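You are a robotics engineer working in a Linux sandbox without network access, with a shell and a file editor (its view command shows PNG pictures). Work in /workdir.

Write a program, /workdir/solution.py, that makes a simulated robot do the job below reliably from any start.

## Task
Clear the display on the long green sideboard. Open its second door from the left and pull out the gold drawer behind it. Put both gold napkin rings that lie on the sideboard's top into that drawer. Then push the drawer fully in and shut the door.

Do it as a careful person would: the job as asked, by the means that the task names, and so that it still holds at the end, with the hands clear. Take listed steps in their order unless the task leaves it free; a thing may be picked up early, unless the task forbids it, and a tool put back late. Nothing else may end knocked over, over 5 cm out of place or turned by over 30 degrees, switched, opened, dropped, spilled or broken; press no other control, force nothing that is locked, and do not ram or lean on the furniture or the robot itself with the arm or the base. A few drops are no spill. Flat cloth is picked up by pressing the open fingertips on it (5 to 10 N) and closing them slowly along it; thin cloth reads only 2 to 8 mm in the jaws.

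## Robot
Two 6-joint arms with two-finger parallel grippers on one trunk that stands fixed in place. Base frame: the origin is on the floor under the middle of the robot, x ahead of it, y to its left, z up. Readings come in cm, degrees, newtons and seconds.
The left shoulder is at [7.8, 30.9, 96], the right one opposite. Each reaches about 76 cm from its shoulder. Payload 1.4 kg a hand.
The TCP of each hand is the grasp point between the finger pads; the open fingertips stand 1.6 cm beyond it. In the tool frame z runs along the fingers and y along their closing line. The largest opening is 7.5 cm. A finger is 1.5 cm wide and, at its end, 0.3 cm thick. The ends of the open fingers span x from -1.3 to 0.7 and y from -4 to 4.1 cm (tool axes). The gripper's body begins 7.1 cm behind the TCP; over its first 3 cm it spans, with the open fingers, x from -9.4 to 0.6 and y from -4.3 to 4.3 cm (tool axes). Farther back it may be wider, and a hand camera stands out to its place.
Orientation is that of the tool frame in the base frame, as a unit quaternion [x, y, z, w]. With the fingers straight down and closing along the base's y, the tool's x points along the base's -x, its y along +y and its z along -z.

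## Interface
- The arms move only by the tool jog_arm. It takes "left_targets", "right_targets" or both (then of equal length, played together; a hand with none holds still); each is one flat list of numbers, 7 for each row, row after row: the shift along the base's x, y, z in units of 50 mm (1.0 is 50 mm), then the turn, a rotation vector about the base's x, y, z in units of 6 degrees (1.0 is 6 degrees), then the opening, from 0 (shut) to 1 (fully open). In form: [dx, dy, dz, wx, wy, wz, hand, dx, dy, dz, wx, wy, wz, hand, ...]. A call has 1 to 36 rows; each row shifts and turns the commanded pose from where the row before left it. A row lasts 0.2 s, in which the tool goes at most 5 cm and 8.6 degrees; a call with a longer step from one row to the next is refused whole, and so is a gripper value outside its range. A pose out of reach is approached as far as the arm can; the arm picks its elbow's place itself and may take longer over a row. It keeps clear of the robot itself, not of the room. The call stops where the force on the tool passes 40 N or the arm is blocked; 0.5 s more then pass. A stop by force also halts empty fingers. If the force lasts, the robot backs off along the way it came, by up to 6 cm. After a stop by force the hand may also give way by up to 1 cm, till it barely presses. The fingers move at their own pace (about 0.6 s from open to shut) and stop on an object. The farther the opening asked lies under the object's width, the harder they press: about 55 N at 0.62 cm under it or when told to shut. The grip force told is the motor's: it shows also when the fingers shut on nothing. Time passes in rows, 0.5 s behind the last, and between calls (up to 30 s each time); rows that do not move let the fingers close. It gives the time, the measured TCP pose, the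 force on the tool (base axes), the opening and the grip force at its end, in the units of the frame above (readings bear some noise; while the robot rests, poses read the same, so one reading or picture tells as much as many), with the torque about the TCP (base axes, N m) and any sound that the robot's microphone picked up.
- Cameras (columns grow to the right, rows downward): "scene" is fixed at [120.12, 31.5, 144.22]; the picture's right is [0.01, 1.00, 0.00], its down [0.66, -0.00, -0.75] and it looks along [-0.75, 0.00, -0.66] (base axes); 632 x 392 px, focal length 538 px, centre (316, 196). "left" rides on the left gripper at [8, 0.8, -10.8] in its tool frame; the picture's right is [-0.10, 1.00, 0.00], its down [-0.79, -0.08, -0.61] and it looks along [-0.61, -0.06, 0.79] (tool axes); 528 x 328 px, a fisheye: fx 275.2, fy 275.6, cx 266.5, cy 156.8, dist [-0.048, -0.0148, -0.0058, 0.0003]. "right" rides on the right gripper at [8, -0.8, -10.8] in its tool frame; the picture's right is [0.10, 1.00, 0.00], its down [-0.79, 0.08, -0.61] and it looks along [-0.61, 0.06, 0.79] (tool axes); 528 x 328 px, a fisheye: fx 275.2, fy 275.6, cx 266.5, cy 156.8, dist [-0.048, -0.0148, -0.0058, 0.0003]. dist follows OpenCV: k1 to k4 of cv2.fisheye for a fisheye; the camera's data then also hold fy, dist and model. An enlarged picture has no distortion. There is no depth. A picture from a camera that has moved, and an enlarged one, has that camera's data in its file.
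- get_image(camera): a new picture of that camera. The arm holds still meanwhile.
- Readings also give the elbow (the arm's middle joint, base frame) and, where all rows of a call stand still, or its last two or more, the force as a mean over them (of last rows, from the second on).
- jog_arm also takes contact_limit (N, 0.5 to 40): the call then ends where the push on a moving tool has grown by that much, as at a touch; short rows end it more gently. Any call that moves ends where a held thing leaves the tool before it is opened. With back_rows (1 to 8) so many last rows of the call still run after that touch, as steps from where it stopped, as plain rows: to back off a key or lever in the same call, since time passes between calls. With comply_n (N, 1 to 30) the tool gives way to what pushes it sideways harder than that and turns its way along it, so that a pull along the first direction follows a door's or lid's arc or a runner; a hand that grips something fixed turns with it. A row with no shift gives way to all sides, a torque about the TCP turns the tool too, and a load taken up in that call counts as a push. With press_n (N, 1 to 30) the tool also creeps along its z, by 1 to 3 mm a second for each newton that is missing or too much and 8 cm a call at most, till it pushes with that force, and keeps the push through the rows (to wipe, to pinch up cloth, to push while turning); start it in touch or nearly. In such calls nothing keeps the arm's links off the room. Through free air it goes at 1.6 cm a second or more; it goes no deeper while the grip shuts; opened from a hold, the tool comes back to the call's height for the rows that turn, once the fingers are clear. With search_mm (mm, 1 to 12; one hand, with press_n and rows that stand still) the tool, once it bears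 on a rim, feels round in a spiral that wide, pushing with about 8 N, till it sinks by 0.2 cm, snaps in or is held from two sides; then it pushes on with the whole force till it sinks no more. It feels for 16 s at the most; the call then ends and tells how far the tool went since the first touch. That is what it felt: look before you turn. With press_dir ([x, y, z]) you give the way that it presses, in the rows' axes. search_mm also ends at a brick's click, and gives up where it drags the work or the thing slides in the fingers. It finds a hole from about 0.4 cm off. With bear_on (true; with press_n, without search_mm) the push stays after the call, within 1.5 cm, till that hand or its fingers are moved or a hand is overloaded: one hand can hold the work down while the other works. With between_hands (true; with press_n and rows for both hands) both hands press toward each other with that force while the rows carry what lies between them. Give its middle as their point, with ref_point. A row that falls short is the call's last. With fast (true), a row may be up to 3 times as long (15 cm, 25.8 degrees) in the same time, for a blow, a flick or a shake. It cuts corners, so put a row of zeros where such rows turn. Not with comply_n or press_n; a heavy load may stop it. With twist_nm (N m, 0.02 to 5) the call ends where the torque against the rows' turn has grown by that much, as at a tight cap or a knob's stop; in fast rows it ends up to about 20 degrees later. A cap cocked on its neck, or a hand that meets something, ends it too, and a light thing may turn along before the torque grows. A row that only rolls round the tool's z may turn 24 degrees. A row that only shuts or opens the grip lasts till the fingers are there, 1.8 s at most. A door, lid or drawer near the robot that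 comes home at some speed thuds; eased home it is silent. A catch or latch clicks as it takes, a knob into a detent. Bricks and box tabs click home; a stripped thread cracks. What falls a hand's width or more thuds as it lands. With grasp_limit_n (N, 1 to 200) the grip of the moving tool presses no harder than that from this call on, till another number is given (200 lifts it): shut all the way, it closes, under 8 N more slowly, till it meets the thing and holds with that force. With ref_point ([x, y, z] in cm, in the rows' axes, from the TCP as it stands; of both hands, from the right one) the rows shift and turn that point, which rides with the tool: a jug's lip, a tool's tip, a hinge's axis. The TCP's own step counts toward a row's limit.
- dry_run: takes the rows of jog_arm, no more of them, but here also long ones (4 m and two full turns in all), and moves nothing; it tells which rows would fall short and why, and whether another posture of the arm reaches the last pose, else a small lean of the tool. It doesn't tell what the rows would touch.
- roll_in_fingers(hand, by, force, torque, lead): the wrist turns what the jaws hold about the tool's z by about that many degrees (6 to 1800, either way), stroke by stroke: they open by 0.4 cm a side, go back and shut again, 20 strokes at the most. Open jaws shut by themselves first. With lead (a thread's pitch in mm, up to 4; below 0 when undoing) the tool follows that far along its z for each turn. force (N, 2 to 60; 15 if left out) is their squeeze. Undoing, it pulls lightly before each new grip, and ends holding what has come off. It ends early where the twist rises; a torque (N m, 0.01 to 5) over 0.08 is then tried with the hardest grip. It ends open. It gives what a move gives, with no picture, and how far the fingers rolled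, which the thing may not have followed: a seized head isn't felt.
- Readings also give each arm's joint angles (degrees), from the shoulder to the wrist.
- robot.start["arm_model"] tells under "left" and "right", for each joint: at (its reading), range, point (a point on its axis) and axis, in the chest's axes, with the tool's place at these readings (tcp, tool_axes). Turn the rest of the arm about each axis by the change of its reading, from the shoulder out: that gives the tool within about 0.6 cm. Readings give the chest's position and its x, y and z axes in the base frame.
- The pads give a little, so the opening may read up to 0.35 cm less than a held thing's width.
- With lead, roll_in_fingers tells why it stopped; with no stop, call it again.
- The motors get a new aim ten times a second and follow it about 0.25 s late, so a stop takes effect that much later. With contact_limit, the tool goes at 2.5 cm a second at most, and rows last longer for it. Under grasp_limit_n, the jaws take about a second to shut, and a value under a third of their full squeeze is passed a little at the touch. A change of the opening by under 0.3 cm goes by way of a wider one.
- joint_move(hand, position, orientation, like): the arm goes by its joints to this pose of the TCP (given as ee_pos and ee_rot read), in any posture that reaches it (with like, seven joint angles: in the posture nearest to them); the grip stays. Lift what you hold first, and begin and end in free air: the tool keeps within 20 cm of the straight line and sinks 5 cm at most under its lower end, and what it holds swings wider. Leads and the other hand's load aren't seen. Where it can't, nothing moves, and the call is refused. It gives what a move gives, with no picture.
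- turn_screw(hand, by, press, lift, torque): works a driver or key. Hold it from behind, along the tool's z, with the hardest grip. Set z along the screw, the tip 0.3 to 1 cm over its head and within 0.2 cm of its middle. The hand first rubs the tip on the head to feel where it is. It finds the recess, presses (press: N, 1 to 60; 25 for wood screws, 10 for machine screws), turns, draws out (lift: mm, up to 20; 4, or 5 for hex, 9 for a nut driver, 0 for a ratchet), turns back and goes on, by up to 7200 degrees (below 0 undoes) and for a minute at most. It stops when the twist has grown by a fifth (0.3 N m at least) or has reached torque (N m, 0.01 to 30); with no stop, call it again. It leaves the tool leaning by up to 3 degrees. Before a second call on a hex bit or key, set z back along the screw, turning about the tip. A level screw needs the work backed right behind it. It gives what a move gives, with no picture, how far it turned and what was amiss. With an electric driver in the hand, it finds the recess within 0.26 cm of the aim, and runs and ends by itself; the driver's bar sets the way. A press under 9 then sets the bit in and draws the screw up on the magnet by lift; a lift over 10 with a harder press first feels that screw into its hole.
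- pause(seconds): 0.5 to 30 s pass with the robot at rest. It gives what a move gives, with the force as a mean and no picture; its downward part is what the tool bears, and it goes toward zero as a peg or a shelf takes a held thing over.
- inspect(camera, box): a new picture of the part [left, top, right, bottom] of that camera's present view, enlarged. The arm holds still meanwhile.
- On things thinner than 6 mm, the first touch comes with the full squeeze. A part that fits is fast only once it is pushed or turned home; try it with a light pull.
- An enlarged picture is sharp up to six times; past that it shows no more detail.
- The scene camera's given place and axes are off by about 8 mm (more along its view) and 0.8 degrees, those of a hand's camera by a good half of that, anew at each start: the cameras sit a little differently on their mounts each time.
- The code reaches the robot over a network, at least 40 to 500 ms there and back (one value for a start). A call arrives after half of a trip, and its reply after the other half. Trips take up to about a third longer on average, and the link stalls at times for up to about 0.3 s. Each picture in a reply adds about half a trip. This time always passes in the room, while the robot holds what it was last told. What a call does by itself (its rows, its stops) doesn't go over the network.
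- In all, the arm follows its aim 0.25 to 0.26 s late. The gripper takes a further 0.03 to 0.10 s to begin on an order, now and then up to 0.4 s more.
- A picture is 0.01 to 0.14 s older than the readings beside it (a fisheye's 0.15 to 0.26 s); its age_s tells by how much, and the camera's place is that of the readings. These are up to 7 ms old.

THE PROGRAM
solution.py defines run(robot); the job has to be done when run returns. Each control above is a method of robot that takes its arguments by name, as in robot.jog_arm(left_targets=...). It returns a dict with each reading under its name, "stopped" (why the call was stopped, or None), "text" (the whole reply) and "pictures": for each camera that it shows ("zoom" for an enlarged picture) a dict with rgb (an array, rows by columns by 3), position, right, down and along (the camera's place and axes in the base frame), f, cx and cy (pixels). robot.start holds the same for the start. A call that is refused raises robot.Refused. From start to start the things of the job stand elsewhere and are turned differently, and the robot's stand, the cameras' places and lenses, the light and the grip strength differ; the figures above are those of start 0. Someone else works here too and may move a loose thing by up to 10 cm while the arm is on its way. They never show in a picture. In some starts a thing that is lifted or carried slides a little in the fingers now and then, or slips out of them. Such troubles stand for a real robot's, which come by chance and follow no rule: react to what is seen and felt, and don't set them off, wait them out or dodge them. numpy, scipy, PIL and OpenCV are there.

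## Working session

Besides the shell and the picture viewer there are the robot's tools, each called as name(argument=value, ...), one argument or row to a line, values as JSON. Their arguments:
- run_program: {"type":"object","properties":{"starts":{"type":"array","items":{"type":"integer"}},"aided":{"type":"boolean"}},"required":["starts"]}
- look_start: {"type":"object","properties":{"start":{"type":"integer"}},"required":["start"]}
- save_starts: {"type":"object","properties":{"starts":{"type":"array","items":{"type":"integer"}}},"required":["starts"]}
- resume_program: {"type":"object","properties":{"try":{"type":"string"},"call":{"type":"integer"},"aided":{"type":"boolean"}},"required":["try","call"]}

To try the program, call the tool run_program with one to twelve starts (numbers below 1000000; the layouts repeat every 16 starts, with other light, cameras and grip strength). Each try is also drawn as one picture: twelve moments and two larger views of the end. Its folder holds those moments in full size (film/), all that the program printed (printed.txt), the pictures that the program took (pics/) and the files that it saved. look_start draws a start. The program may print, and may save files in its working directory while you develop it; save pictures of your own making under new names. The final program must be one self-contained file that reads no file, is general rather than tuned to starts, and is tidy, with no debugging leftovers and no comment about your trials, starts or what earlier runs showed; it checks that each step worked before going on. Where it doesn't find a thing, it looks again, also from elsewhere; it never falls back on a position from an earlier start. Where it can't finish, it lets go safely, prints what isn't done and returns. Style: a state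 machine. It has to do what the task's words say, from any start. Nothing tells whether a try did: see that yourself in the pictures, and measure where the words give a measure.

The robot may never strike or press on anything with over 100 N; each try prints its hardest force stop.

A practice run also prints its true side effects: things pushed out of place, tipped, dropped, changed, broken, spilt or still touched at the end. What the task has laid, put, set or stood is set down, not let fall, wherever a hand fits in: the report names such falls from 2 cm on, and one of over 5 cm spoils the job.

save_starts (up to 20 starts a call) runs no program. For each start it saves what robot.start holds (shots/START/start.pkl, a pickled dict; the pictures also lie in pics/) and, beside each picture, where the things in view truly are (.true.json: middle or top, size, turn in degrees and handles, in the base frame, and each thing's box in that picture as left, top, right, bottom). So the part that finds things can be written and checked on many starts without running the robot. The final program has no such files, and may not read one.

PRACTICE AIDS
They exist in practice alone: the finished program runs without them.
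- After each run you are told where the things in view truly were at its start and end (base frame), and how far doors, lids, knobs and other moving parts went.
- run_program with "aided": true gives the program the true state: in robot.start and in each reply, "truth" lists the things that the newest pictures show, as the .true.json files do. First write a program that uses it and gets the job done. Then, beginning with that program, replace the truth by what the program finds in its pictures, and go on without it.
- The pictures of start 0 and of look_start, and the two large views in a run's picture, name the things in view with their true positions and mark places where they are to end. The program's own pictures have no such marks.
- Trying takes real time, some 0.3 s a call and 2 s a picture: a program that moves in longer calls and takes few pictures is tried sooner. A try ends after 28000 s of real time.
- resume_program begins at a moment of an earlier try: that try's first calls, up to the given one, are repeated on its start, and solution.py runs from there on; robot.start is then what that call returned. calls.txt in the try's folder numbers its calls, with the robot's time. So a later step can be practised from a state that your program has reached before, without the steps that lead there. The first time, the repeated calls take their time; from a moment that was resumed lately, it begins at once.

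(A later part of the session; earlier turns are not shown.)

```bash
cd /workdir && sed -n 330,620p src/d_job.py
```

```text
        inward = heading(room.yaw + 90)
        stops = np.linspace(room.drawer, max(self.drawer_travel(), room.drawer), len(axes))
        positions = self.knob_pose(stops, axes)
        for position, turn in zip(positions[1:], axes[1:]):
            before = arm.position
            stopped = arm.follow(position, turn, 4.0)
            pulled = dot(before - arm.position, inward)
            if arm.width < 2 * KNOB_RADIUS - 0.6:
                room.drawer += pulled / 2
                raise Trouble("the knob slipped out of the fingers")
            room.drawer += pulled
            arm.trim -= np.clip(dot(arm.position - position, inward), 0.0, 0.7) * inward
            if stopped:
                break
        arm.grip(4.5)
        arm.move(arm.position - 3.5 * arm.axes[:, 2], speed=5.0)
        return "check_drawer_out"

    def check_drawer_out(self):
        """The knob must be seen far enough out. Then the drawer's contents are looked at."""
        room, arm = self.room, self.busy
        drawn = self.eyes.measure_drawer(arm)
        if abs(drawn - room.drawer) > 2:
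            room.drawer = max(drawn, 0.0)
        if room.drawer < self.drawer_travel() - 4:
            self.done.discard("pull out the drawer")
            return "grip_knob"
        self.done.add("pull out the drawer")
        if arm.position[2] < DRAWER_RIM_Z:
            arm.move(arm.position + 8 * UP, speed=8.0)
        self.eyes.survey(self.eyes.look_at(room.drawer_middle(), room.yaw + 90))
        return "find_rings"

    def push_drawer(self):
        room, plans = self.room, []
        room.rings, room.stowed, room.coasters = [], [], []
        stops = np.linspace(room.drawer + 3, 0.0, 8)
        aside, swing, tilt = grid([-10, -6, 6, 10], np.arange(-45, 46, 15), np.arange(45, 86, 10))
        axes = aim(room.yaw + 90 + swing, tilt)

        def pose(drawn):
            spot = room.point(vectors(KNOB[0] + aside, DRAWER_FRONT_N - drawn, KNOB[2] - 0.6))
            return spot - axes @ [-0.5, 0.0, 1.7]

        for arm in self.arms:
            costs = []
            for drawn in stops:
                with supposing(room, drawer=min(drawn, room.drawer)):
                    costs.append(arm.strain(pose(drawn), axes, 0.0, ("drawer", "drawer floor", "carcass"))
                                 + (swing / 30) ** 2 + ((tilt - 75) / 20) ** 2)
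            costs[0] += arm.strain(pose(stops[0] + 3) + 3 * UP, axes, 0.0)
            for choice in np.unique(aside):
                chain, cost = cheapest_chain([np.where(aside == choice, c, np.inf) for c in costs],
                                             [arm.solve(pose(drawn), axes) for drawn in stops], 0.02)
                if len(chain) == len(stops):
                    plans.append((cost, arm, np.array([pose(d)[k] for d, k in zip(stops, chain)]), axes[chain]))
        if not plans:
            raise Trouble("the drawer's front is out of reach")
        _, arm, positions, axes = min(plans, key=lambda plan: plan[0])
        self.busy, inward = arm, heading(room.yaw + 90)
        arm.travel(positions[0] - 3 * inward + 3 * UP, axes[0], 0.0)
        arm.move(positions[0], axes[0], 5.0)
        arm.settle(positions[0], 0.5)
        try:
            arm.move(positions[1:-1], axes[1:-1], 3.5)
            arm.trim[2] += positions[-2, 2] - arm.position[2]
            self.press_home(arm, positions[-1], axes[-1], inward)
        finally:
            room.drawer = np.clip(dot(positions[-1] - arm.position, inward), 0.0, room.drawer)
        arm.move(arm.position - 6 * inward, speed=6.0)
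        return "check_drawer_in"

    def check_drawer_in(self):
        """The knob must be seen as far in as it was before the drawer was pulled."""
        room, (arm, position, axes, shut) = self.room, self.knob_look
        self.busy, ahead = arm, axes[:, 2]
        position = position - room.drawer * heading(room.yaw + 90) * (room.drawer > 1.5)
        arm.travel(position - 3 * ahead, axes, 4.5)
        arm.move(position, axes, 5.0)
        arm.settle(position, 0.4)
        room.drawer = max(shut - self.eyes.measure_knob(self.eyes.view(arm.name), room.drawer)[1], 0.0)
        arm.move(position - 3 * ahead, axes, 6.0)
        if room.drawer > 0.9:
            return "push_drawer"
        self.done.add("push the drawer in")
        return "shut_door"

    # the rings

    def find_rings(self):
        """Look from one place after another, until a ring is found to pick up or both lie in the drawer.

        A ring that has fallen into the drawer or lies there on its side is picked up too, to be set down flat.
        """
        room = self.room
        for view in self.eyes.viewpoints():
            on_top, inside = ([room.on_floor(ring) for ring in rings] for rings in self.eyes.survey(view))
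            room.stowed = apart(room.stowed, [ring for ring in inside if ring.axis[2] < 0.5])
            missing = max(RING_COUNT - len(room.stowed), 0)
            fallen = apart(inside, room.stowed)[:missing]
            seen = (on_top if len(inside) < RING_COUNT else []) + fallen
            room.rings = seen + apart(room.rings, seen)[:max(missing - len(seen), 0)]
            if any(np.isfinite(self.plan_pick(ring).cost) for ring in room.rings):
                return "pick_ring"
            if fallen:
                print("a ring has fallen into the drawer and cannot be picked up again")
            room.stowed, room.rings = room.stowed + fallen, apart(room.rings, fallen)
            if len(inside) >= RING_COUNT:
                break
        else:
            if len(room.stowed) < RING_COUNT:
                print("a ring is not seen anywhere within reach")
                return "push_drawer"
        self.done.add("put both rings into the drawer")
        return "push_drawer"

    @staticmethod
    def ring_pose(ring, axes, short):
        """The tool with its pads on both sides of a ring and their ends just over the floor.

        At the end of the arm's reach it stays short of that, and so much higher.
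        """
        height = ring.centre[2] - half_height(ring.axis) + 0.5 - 1.3 * axes[..., 2, 2] - 1.0 * axes[..., 2, 0]
        grasp = vectors(-0.3 - 0.5 * short, 0.0, 0.3 + short)
        return vectors(*ring.centre[:2], height) - (axes @ grasp[..., None])[..., 0]

    @staticmethod
    def ring_stand_off(ring, sight):
        """From where the ring is looked at with these tool axes: behind the grasp, and over the top's edge."""
        rise = 4.0 if ring.centre[2] < TOP_Z else 2.0 + 13.0 * np.maximum(0.57 + sight[..., 2, 2:], 0.0)
        return rise * UP - 6.0 * sight[..., 2]

    def plan_pick(self, ring):
        """The best grasp of this ring; its cost is inf if there is none, or after too many tries.

        A grasp that stays too short still serves to look at the ring from near by. After one that
        has failed, another one is preferred.
        """
        room, plans, in_drawer = self.room, [], ring.centre[2] < TOP_Z
        swing, tilt, short = grid(np.arange(-90, 91, 10), np.arange(-15 if in_drawer else 0, 76, 3),
                                  [0.0] if in_drawer else [0.0, 0.4, 0.8, 1.1, 2.2, 3.5])
        tries = sum(gap_between(place, ring.centre) < 3 for place in self.tried)
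        failed = [grasp.axes for grasp in self.failed if gap_between(grasp.ring.centre, ring.centre) < 3]
        for arm in self.arms:
            yaw = arm.bearing(ring.centre) + swing
            axes, sight = aim(yaw, tilt), aim(yaw, np.minimum(tilt, 60))
            position, stand_off = self.ring_pose(ring, axes, short), self.ring_stand_off(ring, sight)
            cost = (swing / 40) ** 2 + 12 * short + 100 * np.maximum(short - 0.8, 0) + 3 * in_drawer * arm.parked
            cost += sum(15 * np.exp(-((axes - before) ** 2).sum((1, 2)) / 0.6) for before in failed)
            if ring.axis[2] > 0.5:
                cost += ((tilt - 30) / 14) ** 2
            else:
                cost += 200 * (axes[..., 1] @ ring.axis) ** 2 + np.minimum(abs(tilt), abs(tilt - 60) + 6) / 2
            with supposing(room, rings=[other for other in room.rings if other is not ring]):
                floors, lift = ("top", "drawer floor", "coaster"), 4 * UP - heading(yaw) / 2
                cost += arm.strain(position, axes, RING_OPENING, floors)
                for away, turn in ((lift, axes), (stand_off / 2, sight), (stand_off, sight)):
                    cost += arm.strain(position + away, turn, RING_OPENING) / 3
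                if in_drawer:       # no wall may stand between the fingers, nor hide the ring
                    cost += sum(arm.strain(position, axes, opening, floors) / 4 for opening in (2.5, 4.6))
                    usable = np.isfinite(cost)
                    cameras = (position + 0.4 * stand_off + sight @ CAMERA)[usable, None]
                    foot = ring.centre + circle(RING_RADIUS + 0.4, 12) - 0.5 * UP
                    cost[usable] += 60 * (~room.in_sight(cameras, foot)).mean(1)
            k = cost.argmin()
            plans.append(Grasp(cost[k] + (8 * tries if tries < 7 else np.inf), ring, arm, axes[k], sight[k], short[k]))
        return min(plans, key=lambda plan: plan.cost)

    def pick_ring(self):
        grasp = min(map(self.plan_pick, self.room.rings), key=lambda plan: plan.cost)
        if not np.isfinite(grasp.cost):
            raise Trouble("a ring is out of reach")
        self.busy = grasp.arm
        self.tried.append(grasp.ring.centre)
        try:
            return self.reach_for(*grasp[1:])
        except Trouble:
            self.failed.append(grasp)
            raise

    def reach_for(self, ring, arm, axes, sight, short):
        """Look at the ring from ever nearer and grip it. If it lies otherwise than thought, plan anew."""
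        room, stand_off = self.room, self.ring_stand_off(ring, sight)
        position = self.ring_pose(ring, axes, short)
        leeway = 2.0 if arm.solve(position, axes)[2] > 35 and ring.centre[2] > TOP_Z else 0.8
        arm.travel(position + stand_off, sight, RING_OPENING)
        room.rings = [other for other in room.rings if other is not ring]
        seen = self.eyes.measure_ring(arm, ring, 0.15)
        if gap_between(seen.centre, ring.centre) > leeway or abs(seen.axis @ ring.axis) < 0.9 or short > 1.5:
            room.rings = room.rings + [room.on_floor(seen)]
            return "pick_ring"
        position = self.ring_pose(seen, axes, short) + 0.45 * stand_off
        arm.move(position, sight, 6.0)
        arm.settle(position, 0.4)
        ring = self.eyes.measure_ring(arm, seen, 0.05)
        if gap_between(seen.centre, ring.centre) > 2.0:
            raise Trouble("the ring has moved")
        position = self.ring_pose(ring, axes, short)
        arm.follow(position, axes, 2.5, contact_limit=22)
        arm.settle(position, 0.4, 2)
        if np.linalg.norm(arm.position - position) > 1.3:
            raise Trouble("the fingers did not get around the ring")
        if not 2.0 < arm.grip(0.0) < 5.2:
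            arm.grip(RING_OPENING)
            raise Trouble("the fingers missed the ring")
        self.held = Ring(arm.axes.T @ (ring.centre - arm.position) * [1, 0, 1], arm.axes.T @ ring.axis)
        return "stow_ring"

    def plan_stow(self, arm):
        """A free place in the drawer, as the pose that sets the held ring down there as flat as can be."""
        room, held = self.room, self.held
        gripped = np.degrees(np.arctan2(-arm.axes[2, 0], -arm.axes[2, 2]))
        u, depth, swing, tilt = grid(np.arange(12, 30, 2.1), np.arange(5, 14, 1.5), np.arange(-60, 61, 15),
                                     [t for t in gripped + np.arange(-60, 61, 10) if -17 < t < 66])
        spots = room.point(vectors(u, DRAWER_FRONT_N - room.drawer + depth, DRAWER_FLOOR_Z))
        axes = aim(arm.bearing(spots) + swing, tilt)
        spots[:, 2] += half_height(axes @ held.axis)
        positions = spots - axes @ held.centre
        above = positions + (TOP_Z + 4 - DRAWER_FLOOR_Z) * UP
        cost = arm.strain(positions + 0.4 * UP, axes, 6.0, ("drawer floor",))
        cost += (arm.strain(above, axes, 5.0) + arm.strain((positions + above) / 2, axes, 5.0)) / 2
        gaps = distances(spots, [s for s in room.solids() if s[0] in ("ring", "coaster", "drawer")]).min(1)
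        gaps = np.minimum(gaps, TOP_EDGE_N - room.local(spots)[:, 1])
        cost += np.where(gaps > RING_RADIUS + 0.8, np.maximum(5.5 - gaps, 0) ** 2, np.inf)
        cost += np.maximum(np.abs(u - np.mean(DRAWER_U)) - 4.0, 0) ** 2
        lean = np.degrees(np.arccos(np.minimum(np.abs(axes @ held.axis)[:, 2], 1.0)))
        cost += (np.minimum(lean, 60) / 8) ** 2 + (swing / 40) ** 2 + gap_between(above, arm.position) / 15
        k = cost.argmin()
        if not np.isfinite(cost[k]):
            raise Trouble("no free place in the drawer is in reach")
        return spots[k], positions[k], axes[k]

    def plan_carry(self, arm, goal, goal_axes):
        """Poses that keep the ring low and over the top or the drawer, up to just above the goal."""
        room, plans = self.room, []
        u, n, z = room.local(arm.position)
        inward = -heading(arm.bearing(arm.position)) * (arm.joints[2] < 30)
        for lift in (4.0, 6.5, 9.0, 14.0, 17.0):
            corners = [arm.position + lift * UP + inward, np.r_[goal[:2], z + lift]]
            if z > TOP_Z:
                corners.insert(1, room.point([np.clip(u, 6.0, 35.0), np.clip(n, 6.0, 9.0), z + lift]))
            share = np.r_[0.0, np.cumsum(np.linalg.norm(np.diff(corners, axis=0), axis=1) + 0.01)]
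            t = np.linspace(0.0, 1.0, 15)
            positions = vectors(*(np.interp(t * share[-1], share, c) for c in np.transpose(corners)))
            turn = np.radians(turn_between(arm.axes, goal_axes))
            axes = Rotation.from_rotvec(np.outer(t, turn)).as_matrix() @ arm.axes
            joints = arm.solve(positions - 1.2 * UP, axes)
            beyond = np.maximum(np.maximum(JOINT_LOW + 3 - joints, joints - JOINT_HIGH + 3), 0).max()
            gap = arm.clearance(joints, 4.4, arm.other.joints).min()
            plans.append((lift + 10 * max(1.5 - gap, 0) + beyond, positions, axes))
        return min(plans, key=lambda plan: plan[0])[1:]

    def stow_ring(self):
        arm = self.busy
        spot, goal, goal_axes = self.plan_stow(arm)
        positions, axes = self.plan_carry(arm, goal, goal_axes)
        arm.trim = np.zeros(3)
        arm.move(positions[0], axes[0], 6.0)
        arm.move(np.vstack([positions[1:], goal + 2 * UP]), np.concatenate([axes[1:], [goal_axes]]), 10.0)
        arm.settle(goal + 2 * UP, 0.7, 1)
        arm.follow(goal - 0.8 * UP, goal_axes, 2.5, contact_limit=15)
        if arm.position[2] > goal[2] + 1.0:
            arm.follow(goal - 1.2 * UP, goal_axes, 2.0, contact_limit=22)
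        if arm.width < 1.5:
            raise Trouble("the ring slipped out of the fingers")
        arm.grip(arm.width + 1.6)
        self.held = None
        self.room.stowed.append(Ring(spot, UP))
        arm.move(goal + 11 * UP, goal_axes, 8.0)
        return "check_ring"

    def check_ring(self):
        """Look where the ring that was set down has come to rest."""
        room = self.room
        spot, along = room.stowed[-1].centre, heading(room.yaw)
        for view in self.eyes.looks_at([spot, spot - 6 * along, spot + 6 * along]):
            _, inside = self.eyes.survey(view)
            if len(room.stowed) > 1 and len(inside) < len(room.stowed):
                inside = apart(inside, room.stowed[:-1])
            if inside:
                room.stowed[-1] = room.on_floor(min(inside, key=lambda seen: gap_between(seen.centre, spot)))
                return "find_rings"
        room.stowed.pop()
        raise Trouble("the ring is not seen in the drawer")


def run(robot):
    Job(robot).run()
```

```bash
cd /workdir && cat src/c_eyes.py
```

```text
class Eyes:
    """Takes pictures and finds the things of the job in them."""

    def __init__(self, robot, room, arms):
        self.robot, self.room, self.arms = robot, room, arms
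        self.scene_origin = None
        self.mounts = {arm.name: (0.0, np.zeros(3)) for arm in arms}    # how sure; the camera's offset

    # taking pictures

    def view(self, camera):
        """A new picture, with its camera put right: a hand's by the fingers, the scene's by the sideboard."""
        reply = self.robot.pause(seconds=0.5)
        view = View(self.robot.get_image(camera=camera)["pictures"][camera])
        if camera == "scene" and self.scene_origin is not None:
            view.position += self.room.origin - self.scene_origin
        for arm in self.arms:
            arm.read(reply)
            if arm.name == camera:
                if self.mounts[camera][0] < 0.85 and arm.width > 4:
                    self.mounts[camera] = max(self.mounts[camera], view.fit_fingers(arm), key=lambda fit: fit[0])
                view.position += arm.axes @ self.mounts[camera][1]
        return view

    def look_at(self, point, facing=None):
        """Bring a hand's camera over the point, if it can be done looking the way that facing gives."""
        swing, tilt, distance = grid(np.arange(-75, 76, 15), np.arange(0, 51, 10), [24, 29, 35])
        plans = []
        for arm in self.arms:
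            yaw = arm.bearing(point) + swing
            axes = aim(yaw, tilt)
            eye = point - distance[:, None] * (axes @ CLEAR_SIGHT)
            position = eye - axes @ CAMERA
            cost = np.where(self.room.in_sight(eye, point), arm.strain(position, axes, FULL_OPENING), np.inf)
            cost += (tilt / 15) ** 2 + ((distance - 29) / 6) ** 2 + 6 * arm.parked
            cost += np.linalg.norm(arm.solve(position, axes) - arm.joints, axis=1) / 40
            if facing is not None:
                cost += 5 * (1 - np.cos(np.radians(yaw - facing)))
            plans.append((cost.min(), arm, position[cost.argmin()], axes[cost.argmin()]))
        cost, arm, position, axes = min(plans, key=lambda plan: plan[0])
        if not np.isfinite(cost):
            raise Trouble("no camera can be brought to look there")
        arm.travel(position, axes, FULL_OPENING)
        return self.view(arm.name)

    def looks_at(self, points, facing=None):
        for point in points:
            try:
                yield self.look_at(point, facing)
            except Trouble:
                continue

    def viewpoints(self):
        """Pictures of the top and the drawer from ever more places, the handiest first."""
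        room = self.room
        for arm in self.arms:
            if not arm.parked:
                yield self.view(arm.name)
        yield self.view("scene")
        for arm in self.arms:
            arm.park()
        yield self.view("scene")
        middle, along = room.drawer_middle(), heading(room.yaw)
        yield from self.looks_at([middle, *room.point([(u, 13.0, TOP_Z + 1) for u in (12, -10, 32)]),
                                  middle - 15 * along, middle + 15 * along,
                                  *room.point([(u, 26.0, TOP_Z + 1) for u in (0, -15)])], room.yaw + 90)

    # the furniture

    def fit_pull(self, view, origin, yaw, u=0.0):
        """Where the origin would have to be for a pull to lie as it is seen, and how well it shows."""
        shift, score = view.fit(view.light, [origin + turned(pull_shape(u), yaw)], 1.2, 0.5, 0.0)
        middle = turned(PULL + [u, 0, 0], yaw)
        return view.at_height(origin + middle + shift, PULL[2]) - middle, score

    def find_front(self, camera):
        """Find the sideboard by the edge of its top and its leftmost pair of pulls."""
        view, fronts = self.view(camera), []
        for origin, yaw in pull_pairs(view):
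            yaw, edge = fit_edge(view, origin, yaw, 12.0)
            (origin, second), (again, first) = (self.fit_pull(view, origin, yaw, u) for u in (0.0, -PULL_SPACING))
            near = min(gap_between(arm.foot, origin) for arm in self.arms) < 85
            if near and edge > 0.35 and min(first, second) > 0.65 and gap_between(origin, again) < 1.5:
                fronts.append((dot(origin, heading(yaw)), (origin + again) / 2, yaw))
        if fronts:
            _, self.room.origin, self.room.yaw = min(fronts, key=lambda front: front[0])
            self.scene_origin = self.room.origin if camera == "scene" else None
        return bool(fronts)

    def measure_pulls(self, arm):
        """How far the door's pull lies, to this hand, from where it was thought to be.

        Its range is told by how far from the first door's pull it shows.
        """
        room, view = self.room, self.view(arm.name)
        pulls = np.array([room.on_door(PULL, room.door), room.point(PULL - [PULL_SPACING, 0, 0])])
        shapes = room.on_door(pull_shape(0.0), room.door), room.point(pull_shape(-PULL_SPACING))
        fits = []
        for seed in view.blobs(view.light, pulls[0] + patch(7.0, 0.4) @ view.frame(pulls[0]), 1.6, 0.2, most=4):
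            shifts, scores = zip(*(view.fit(view.light, [shape + seed - pulls[0]], 1.4, 0.8, 0.2) for shape in shapes))
            fits.append((min(scores), pulls + seed - pulls[0] + shifts))
        score, seen = max(fits, key=lambda fit: fit[0], default=(0.0, None))
        if score < 0.55:
            raise Trouble("the door's pull is not seen")
        scale = view.angle_between(*(pulls - pulls[0] + seen[0])) / view.angle_between(*seen)
        return view.position + scale * (seen[0] - view.position) - pulls[0]

    def door_angle(self, view):
        """The door's angle by its pull, against the first door's pull where that shows; None if not seen."""
        room = self.room
        origin, yaw = room.origin, room.yaw
        first = room.point(PULL - [PULL_SPACING, 0, 0])
        for seed in view.blobs(view.light, first + turned(patch(5.0, 0.4) * [0.6, 1, 1], yaw), 1.7, 0.3, most=2):
            seen, score = self.fit_pull(view, origin + seed - first, yaw, -PULL_SPACING)
            seen_yaw, edge = fit_edge(view, seen, yaw, 6.0)
            if score > 0.7 and edge > 0.35:
                origin, yaw = seen + PULL_SPACING * (heading(seen_yaw) - heading(yaw)), seen_yaw
                break
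        with supposing(room, origin=origin, yaw=yaw):
            def angle_of(point):
                u, n, _ = room.local(point) - HINGE
                return np.degrees(np.arctan2(-n, -u) - np.arctan2(HINGE[1] - PULL[1], HINGE[0]))

            angles, outward = grid(np.arange(-2.0, 103.0, 0.5), np.arange(-3.0, 3.1, 0.5))
            fits = []
            for seed in view.blobs(view.light, room.on_door(PULL + vectors(outward, 0, 0), angles), 1.7, 0.08):
                facing = yaw + angle_of(seed)
                seen, score = self.fit_pull(view, seed - turned(PULL, facing), facing)
                pull = seen + turned(PULL, facing)
                if score > 0.5:
                    fits.append((score, angle_of(pull)))
        return max(fits)[1] if fits else None

    def measure_door(self):
        """The door's angle, looked for first where the door is thought to be."""
        room = self.room
        guesses = [room.door] + sorted([5.0, 25.0, 45.0, 65.0, 85.0], key=lambda angle: abs(angle - room.door))
        for view in self.looks_at(room.on_door(PULL, np.array(guesses))):
            angle = self.door_angle(view)
            if angle is not None:
                return angle
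        raise Trouble("the door is not seen")

    def measure_knob(self, view, drawn):
        """Where the view shows the knob, in the sideboard's frame, if the drawer is about so far out."""
        knob = self.room.knob_at(drawn)
        shine, fits = view.gold + 0.5 * view.light, []
        for seed in view.blobs(shine, knob + patch(4.0, 0.25) @ view.frame(knob), KNOB_RADIUS, 0.02, most=4):
            seed = seed + view.fit(shine, [seed + ball_shape(KNOB_RADIUS - 0.01)], 0.5, 0.5)[0]
            score = view.fit(view.gold, [seed + ball_shape(KNOB_RADIUS)], 0.1, 0.2, 0.03)[1]
            fits.append((score - 0.04 * np.linalg.norm(seed - knob), seed))
        score, knob = max(fits, key=lambda fit: fit[0], default=(0.0, None))
        if score < 0.45:
            raise Trouble("the drawer's knob is not seen")
        return self.room.local(knob)

    def measure_drawer(self, arm):
        """How far out the drawer is: as this hand sees it from where it stands, or else from above."""
        room = self.room
        with suppress(Trouble):
            return room.knob[1] - self.measure_knob(self.view(arm.name), room.drawer)[1]
        arm.retreat()
        for drawn in np.linspace(room.drawer, 0.0, 5):
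            with suppress(Trouble):
                view = self.look_at(room.knob_at(drawn), room.yaw + 90)
                return room.knob[1] - self.measure_knob(view, drawn)[1]
        raise Trouble("the drawer's knob is not seen")

    # loose things

    def top_places(self, height):
        room = self.room
        places = room.point(vectors(*grid(np.arange(-35, 50, 0.8), np.arange(TOP_EDGE_N, 36, 0.8)), TOP_Z + height))
        return places[distances(places, [s for s in room.solids() if s[0] in ("lamp", "bowl")]).min(1) > 1]

    def drawer_places(self, height):
        u, n = grid(np.arange(*DRAWER_U, 0.8), np.arange(DRAWER_FRONT_N - self.room.drawer + 1, 14, 0.8))
        return self.room.point(vectors(u, n, DRAWER_FLOOR_Z + height))

    def fit_ring(self, view, seed, depth=0.15):
        """The ring at this place, with its score.

        A flat ring mirrors what it stands on and looks darker than that; one on its side shines.
        """
        close = view.lens is not None
        shift, score = view.fit(view.gold, [seed + ring_shape(UP)], 1.6 if close else 1.0, 0.3, depth * close)
        best = score, Ring(seed + shift, UP)
        around = circle(RING_RADIUS, 16)[:, :2] @ view.frame(seed)[:2]
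        ring, ground = (np.ma.median(np.ma.masked_invalid(
            [view.sample(view.light, seed + shift + size * around) for size in sizes]))
            for sizes in ((0.3, 0.55, 0.8), (1.45, 1.8)))
        if close and score > 0.35 and ring > ground - 0.06:
            centre, yaw = view.at_height(seed + shift, seed[2] + 0.5), 90.0
            for turns in (np.arange(-90, 90, 22.5), (-8, 0, 8)):
                fits = [(*view.fit(view.gold, [centre + ring_shape(heading(yaw + turn))], 1.0, 0.3), yaw + turn)
                        for turn in turns]
                shift, lying, yaw = max(fits, key=lambda fit: fit[1])
            if lying > max(score + 0.07, 0.68):
                best = lying, Ring(centre + shift, heading(yaw))
        return best

    def rings_among(self, view, places):
        """The rings that are seen at any of these places on a floor, as they lie to the camera."""
        room, rings = self.room, []
        floor = room.floor_under(places[0])
        seeds = view.blobs(view.gold, places, RING_RADIUS, 0.12, most=8)
        seeds = [seed for seed in seeds if room.in_sight(view.position, seed + UP)]
        for score, ring in sorted((self.fit_ring(view, seed) for seed in seeds[:4]), key=lambda fit: -fit[0]):
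            if view.lens is None:
                ring = Ring(view.at_height(ring.centre, floor + RING_HEIGHT / 2), UP)
            if score > 0.55 and room.lies_on(floor, ring) and all(
                    gap_between(ring.centre, view.at_height(other.centre, ring.centre[2])) > 3.2 for other in rings):
                rings.append(ring)
        return rings

    def measure_ring(self, arm, ring, depth):
        """The ring as it lies to this hand; its range may be off by about that share."""
        room, view, fits = self.room, self.view(arm.name), []
        self.note_ornament(view)
        places = ring.centre + patch(3.5, 0.35) @ view.frame(ring.centre)
        for seed in view.blobs(view.gold, places, RING_RADIUS, 0.1, most=2):
            score, seen = self.fit_ring(view, seed, depth)
            gap = gap_between(seen.centre, ring.centre)
            if score > 0.38 and gap < 4.0 and room.lies_on(room.floor_under(ring.centre), seen):
                fits.append((score - 0.05 * gap, seen))
        if not fits:
            raise Trouble("the ring is not seen where it lay")
        return max(fits, key=lambda fit: fit[0])[1]

    def note_ornament(self, view):
        room, fits = self.room, []
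        for seed in view.blobs(view.pale, self.top_places(2.5), 2.6, 0.02, most=5):
            shape = seed - 2.5 * UP + turned(obelisk_shape(), room.yaw)
            shift, score = view.fit(view.pale, [shape], 1.5, 0.06, 0.0)
            if score > 0.65 and room.in_sight(view.position, seed):
                fits.append((score, view.at_height(seed + shift, seed[2])))
        if fits:
            room.ornaments = [max(fits, key=lambda fit: fit[0])[1]]

    def note_coasters(self, view):
        room = self.room
        for seed in view.blobs(view.pale, self.drawer_places(0.8), 4.0, 0.03, most=3):
            shift, score = view.fit(view.light, [seed + circle(4.6)], 1.5, 0.4, 0.0)
            if score > 0.5 and room.in_sight(view.position, seed):
                seed = view.at_height(seed + shift, seed[2])
                room.coasters = [other for other in room.coasters if gap_between(other, seed) > 7] + [seed]

    def survey(self, view):
        """The rings that the view shows on the top and in the drawer; notes the other loose things too."""
        self.note_ornament(view)
        on_top = self.rings_among(view, self.top_places(RING_HEIGHT / 2))
        if self.room.drawer < 10:
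            return on_top, []
        self.note_coasters(view)
        return on_top, self.rings_among(view, self.drawer_places(RING_HEIGHT / 2))
```

```bash
cd /workdir && cat src/c_view.py; cat dev/mk.sh; cat dev/sub.py; cat dev/x_drop.py; cat dev/chk.sh; cat dev/last.py
```

```text
# ---------------------------------------------------------------- pictures

class View:
    """A picture with its camera's data, and the features that things are told apart by."""

    def __init__(self, picture):
        self.position = np.array(picture["position"], float)
        self.axes = np.array([picture[key] for key in ("right", "down", "along")], float).T
        self.focal = np.array([picture["f"], picture.get("fy", picture["f"])])
        self.centre = np.array([picture["cx"], picture["cy"]])
        self.lens = picture["dist"] if picture.get("model") == "fisheye" else None
        logs = cv2.GaussianBlur(np.log(np.asarray(picture["rgb"], np.float32) + 8), (0, 0), 0.8)
        self.colours = red, green, blue = np.moveaxis(logs, -1, 0)
        self.light = (red + green) / 2
        self.gold = self.light - blue
        self.pale = (red + blue) / 2 - green + 0.1 * self.light

    def project(self, points):
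        x, y, z = np.moveaxis((points - self.position) @ self.axes, -1, 0)
        off = np.hypot(x, y) + 1e-9
        angle = np.minimum(np.arctan2(off, z), 1.45)
        if self.lens is None:
            radius = np.tan(angle)
        else:
            radius = np.where(angle < 1.0, angle * np.polyval([*self.lens[::-1], 1.0], angle ** 2), 9.0)
        return self.centre + self.focal * vectors(x, y) * (radius / off)[..., None]

    def frame(self, point):
        """Rows: two directions across the line of sight to the point, and that line."""
        sight = unit(point - self.position)
        across = unit(np.cross(self.axes[:, 1], sight))
        return np.stack([across, np.cross(sight, across), sight], -2)

    def at_height(self, point, z):
        """The point slid along its line of sight to this height."""
        return self.position + (point - self.position) * (z - self.position[2]) / (point[2] - self.position[2])

    def angle_between(self, a, b):
        return np.arccos(unit(a - self.position) @ unit(b - self.position))

    def sample(self, image, points):
        return pixel_values(image, self.project(points))

    def blobs(self, image, centres, radius, least, most=6):
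        """The centres at which a thing of this radius stands out in the image, strongest first."""
        around = circle(radius, 12)[:, :2] @ self.frame(centres)[:, :2]
        core, middle, outside = (self.sample(image, centres[:, None] + size * around) for size in (0.25, 0.55, 1.5))
        contrast = np.nan_to_num((core + middle).mean(1) / 2 - np.sort(outside, 1)[:, 7])
        found = []
        while len(found) < most and contrast.max() > least:
            found.append(centres[contrast.argmax()])
            apart = np.linalg.norm((centres - found[-1]) @ self.frame(found[-1])[:2].T, axis=1)
            contrast[apart < 1.3 * radius] = 0.0
        return found

    def outline(self, shape, count=48):
        """Points along the silhouette of a convex shape, and its outward normals in the picture."""
        pixels = self.project(shape)
        hull = cv2.convexHull(pixels.astype(np.float32), returnPoints=False)[:, 0]
        loop = np.r_[hull, hull[0]]
        sides = np.diff(pixels[loop], axis=0) + 1e-9
        length = np.r_[0.0, np.cumsum(np.linalg.norm(sides, axis=1))]
        at = (np.arange(count) + 0.5) / count * length[-1]
        points = vectors(*(np.interp(at, length, shape[loop, k]) for k in range(3)))
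        return points, unit(sides[np.searchsorted(length, at) - 1])[:, ::-1] * [1, -1]

    def fit(self, image, shapes, reach, contrast, depth=0.15):
        """The shift that lays the shapes' outlines on a fall of the image's value, and how well (0 to 1).

        It is sought within reach across the line of sight, and within about that share of the range along it;
        where the outline leaves the range in doubt, the given one is kept.
        """
        shift = np.zeros(3)
        steps = vectors(*grid(np.linspace(-1, 1, 9), np.linspace(-1, 1, 9), np.linspace(-1, 1, 5 if depth else 1)))
        for level in range(5):
            points, normals = map(np.concatenate, zip(*(self.outline(shape + shift) for shape in shapes)))
            middle = points.mean(0)
            distance = np.linalg.norm(middle - self.position)
            span = np.array([reach, reach, depth * distance]) * np.array([0.45, 0.45, 0.55]) ** level
            shifts = (steps * span) @ self.frame(middle)
            pixels = self.project(points + shifts[:, None])
            gap = normals * max(1.5, self.focal[0] / distance * max(span[0] / 4, 0.1))
            fall = np.nan_to_num(pixel_values(image, pixels - gap) - pixel_values(image, pixels + gap))
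            scores = np.tanh(fall / contrast).mean(1)
            along = (shift + shifts) @ self.frame(middle)[2] / (depth * distance or np.inf)
            best = (scores - 0.02 * along ** 2).argmax()
            shift += shifts[best]
        return shift, scores[best]

    def fit_fingers(self, arm):
        """How well this hand's fingers show (0 to 1), and by them its camera's offset in the tool frame."""
        corners = np.array([(FINGER_OUTLINE + [0, arm.width / 2, 0]) * [1, side, 1] for side in (-1, 1)])
        corners = arm.position + corners @ arm.axes.T
        sides, counts = np.diff(corners, axis=1), [10, 5, 1, 10, 10]
        shares = np.concatenate([(np.arange(count) + 0.5) / count for count in counts])[:, None]
        starts, sides = (np.repeat(part, counts, axis=1) for part in (corners[:, :-1], sides))
        points = starts + shares * sides
        normals = unit(self.project(points + 0.05 * sides) - self.project(points))[..., ::-1] * [1, -1]
        steps = vectors(*grid(np.linspace(-1.3, 1.3, 11), np.linspace(-1.3, 1.3, 11), np.linspace(-2, 2, 9)))
        offset = np.zeros(3)
        for level in range(5):
            offsets = offset + 0.4 ** level * steps @ self.axes.T
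            pixels, gap = self.project(points - offsets[:, None, None]), normals * max(1.3, 4 * 0.5 ** level)
            change = np.nan_to_num([pixel_values(image, pixels + gap) - pixel_values(image, pixels - gap)
                                    for image in self.colours])
            scores = np.tanh(np.sqrt(change.mean(0) ** 2 + 9 * change.var(0)) / 0.3).mean((1, 2))
            offset = offsets[scores.argmax()]
        return scores.max(), offset @ arm.axes


def pixel_values(image, pixels):
    return ndimage.map_coordinates(image, [pixels[..., 1], pixels[..., 0]], order=1, cval=np.nan)


def circle(radius, count=24):
    return radius * heading(np.arange(count) * 360.0 / count)


def patch(reach, step):
    side = np.arange(-reach, reach + step / 2, step)
    return vectors(*grid(side, side), 0.0)


def pull_shape(u):
    profile = [(3.05, 74.1), (0.8, 74.1), (0.0, 73.9), (-0.45, 73.5), (-0.45, 73.3), (3.05, 73.9)]
    return np.array([(u + side * PULL_WIDTH / 2, n, z) for side in (-1, 1) for n, z in profile])


def ring_shape(axis):
    """The part of a ring that shows its colour; its very rim blends with what lies behind."""
    across = Rotation.align_vectors([axis], [UP])[0].apply(circle(RING_RADIUS))
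    return 0.94 * np.concatenate([across + end * RING_HEIGHT * axis for end in (-0.5, 0.5)])


def ball_shape(radius):
    return np.concatenate([circle(radius * np.cos(a)) + radius * np.sin(a) * UP for a in np.linspace(-1.45, 1.45, 12)])


def obelisk_shape():
    return np.array([(x * half, y * half, z) for z, half in ((0.0, 2.2), (1.0, 2.2), (7.8, 0.8), (9.0, 0.05))
                     for x in (-1, 1) for y in (-1, 1)])


def pull_pairs(view):
    """Where two bright pulls seem to stand side by side on dark doors, as (origin, yaw)."""
    cell = 0.5
    x, y = np.meshgrid(np.arange(-20, 105, cell), np.arange(-115, 115, cell), indexing="ij")
    places = vectors(x, y, DOOR_TOP_Z)
    light, gold = (cv2.GaussianBlur(view.sample(image, places), (5, 5), 1.0) for image in (view.light, view.gold))
    spots = np.argwhere(light - ndimage.minimum_filter(np.nan_to_num(light, nan=9.0), 13) > 0.7)
    spots = spots[gold[tuple(spots.T)] > np.nanmedian(gold)]
    pulls = [(0.0, 1.3, 0), (-PULL_SPACING, 1.3, 0)]
    doors = [(u, n, 0) for u in (4.0, -PULL_SPACING / 2, -PULL_SPACING - 4) for n in (1.0, -2.0)]
    doors += [(0.0, -2.5, 0), (-PULL_SPACING, -2.5, 0)]
    tops = [(u, 10.0, 0) for u in (-15, -4, 8)]
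    yaws = np.arange(0.0, 360.0, 7.5)
    strength = np.zeros((len(yaws), len(spots)))
    for k, yaw in enumerate(yaws):
        cells = spots[:, None] + turned(np.array(pulls + doors + tops) - pulls[0], yaw)[:, :2] / cell
        values = np.nan_to_num(pixel_values(light.T, cells), nan=np.nanmedian(light))
        dark = values[:, 2:10].max(1)
        strength[k] = np.minimum(values[:, :2].min(1) - dark, 2 * (np.median(values[:, 10:], 1) - dark))
    found = []
    while len(found) < 3 and len(spots) and strength.max() > 0.3:
        k, best = np.unravel_index(strength.argmax(), strength.shape)
        origin = places[tuple(spots[best])] * [1, 1, 0] - turned(pulls[0], yaws[k])
        found.append((origin, yaws[k]))
        strength[:, np.linalg.norm(spots - spots[best], axis=1) * cell < 12] = 0.0
    return found


def fit_edge(view, origin, yaw, sweep):
    """The heading of the top's front edge, sought within sweep of yaw, and how well it shows (0 to 1)."""
    u, offset, spread = np.arange(-50.0, 100.0, 1.5), 0.0, 2.0
    for _ in range(4):
        turns, offsets = grid(np.linspace(-sweep, sweep, 17), np.linspace(-spread, spread, 13))
        top, front = (view.sample(view.light, origin + turned(
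            vectors(u, TOP_EDGE_N + offset + offsets[:, None] + side * max(spread / 3, 0.4), TOP_Z),
            yaw + turns[:, None])) for side in (1, -1))
        scores = np.nan_to_num(np.tanh((top - front) / 0.6)).sum(1)
        best = scores.argmax()
        yaw, offset, sweep, spread = yaw + turns[best], offset + offsets[best], sweep / 3, spread / 2.5
    return yaw, scores[best] / max(np.isfinite(top[best]).sum(), 20)
#!/bin/bash
cd /workdir
case $1 in
 dev) cat src/a_head.py src/b_arm.py src/c_view.py src/c_eyes.py src/d_job.py dev/w_log.py $2 > solution.py;;
 final) cat src/a_head.py src/b_arm.py src/c_view.py src/c_eyes.py src/d_job.py > solution.py;;
esac
python3 -c "import ast;ast.parse(open('solution.py').read())"
def sub(f,*pairs):
    f='/workdir/src/'+f; s=open(f).read()
    for a,b in pairs:
        assert s.count(a)==1,(f,a,s.count(a))
        s=s.replace(a,b)
    open(f,'w').write(s)

# dev: lose each ring once over the drawer
_stow=Job.stow_ring
def _drop(s):
    arm=s.busy
    if arm.position[2]<TOP_Z: return _stow(s)
    _log('== forced drop')
    rng=np.random.default_rng(int(abs(arm.position[0])*1000))
    spot,goal,goal_axes=s.plan_stow(arm); positions,axes=s.plan_carry(arm,goal,goal_axes)
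    arm.trim=np.zeros(3); arm.move(positions[0],axes[0],6.0)
    k=int(rng.integers(11,15)); arm.move(positions[1:k],axes[1:k],10.0)
    arm.opening=6.0; arm.move(np.vstack([positions[k:],positions[-1]+0.7*(positions[-1]-positions[-2]),positions[-1]+1.4*(positions[-1]-positions[-2])]),axes[-1],10.0)
    arm.grip(0.0); s.held=None
    raise Trouble('FORCED drop')
Job.stow_ring=_drop
#!/bin/bash
# anomalies, state counts and last true ring heights
for r in "$@"; do echo "#### $r  $(grep '^== ' $r/log.txt | awk '{c[$2]++} END{for(k in c) if(c[k]>(k~/ring|check_door_open/?(k=="find_rings"?3:2):1)) printf "%s:%d ",k,c[k]}') $(grep 'TRUE' $r/log.txt | tail -1 | sed -E 's/.*TRUE//; s/[()]//g; s/ +/ /g')"
grep -E "^!!|\['" $r/log.txt | grep -v "job is done" | sed -E "s/  +/ /g; s/\[ /[/g; s/ \]/]/g; s/stopped in row [0-9]+ \((left|right) hand\): //; s/the force on the tool //" | cut -c1-150; done
# montage: each run's last hand picture of the open drawer, beside the film's last moment
import sys,glob,json,cv2,numpy as np
tiles=[]
for r in sys.argv[1:]:
    L=[(f,json.load(open(f))) for f in sorted(glob.glob(r+'/pics/*.json')) if 'true' not in f and 'scene' not in f]
    k=max(i for i,(f,j) in enumerate(L) if j['position'][2]<72)
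    while L[k][1]['position'][2]<72: k-=1
    a=cv2.resize(cv2.imread(L[k][0][:-5]+'.png'),(264,164),interpolation=cv2.INTER_AREA)
    b=cv2.resize(cv2.imread(sorted(glob.glob(r+'/film/*.png'))[-1]),(264,164),interpolation=cv2.INTER_AREA)
    t=np.hstack([a,b]); cv2.putText(t,r.split('start')[1],(3,14),0,0.5,(0,255,255),1); tiles.append(t)
while len(tiles)%3: tiles.append(0*tiles[0])
cv2.imwrite('v/a.png',np.vstack([np.hstack(tiles[i:i+3]) for i in range(0,len(tiles),3)]))
```

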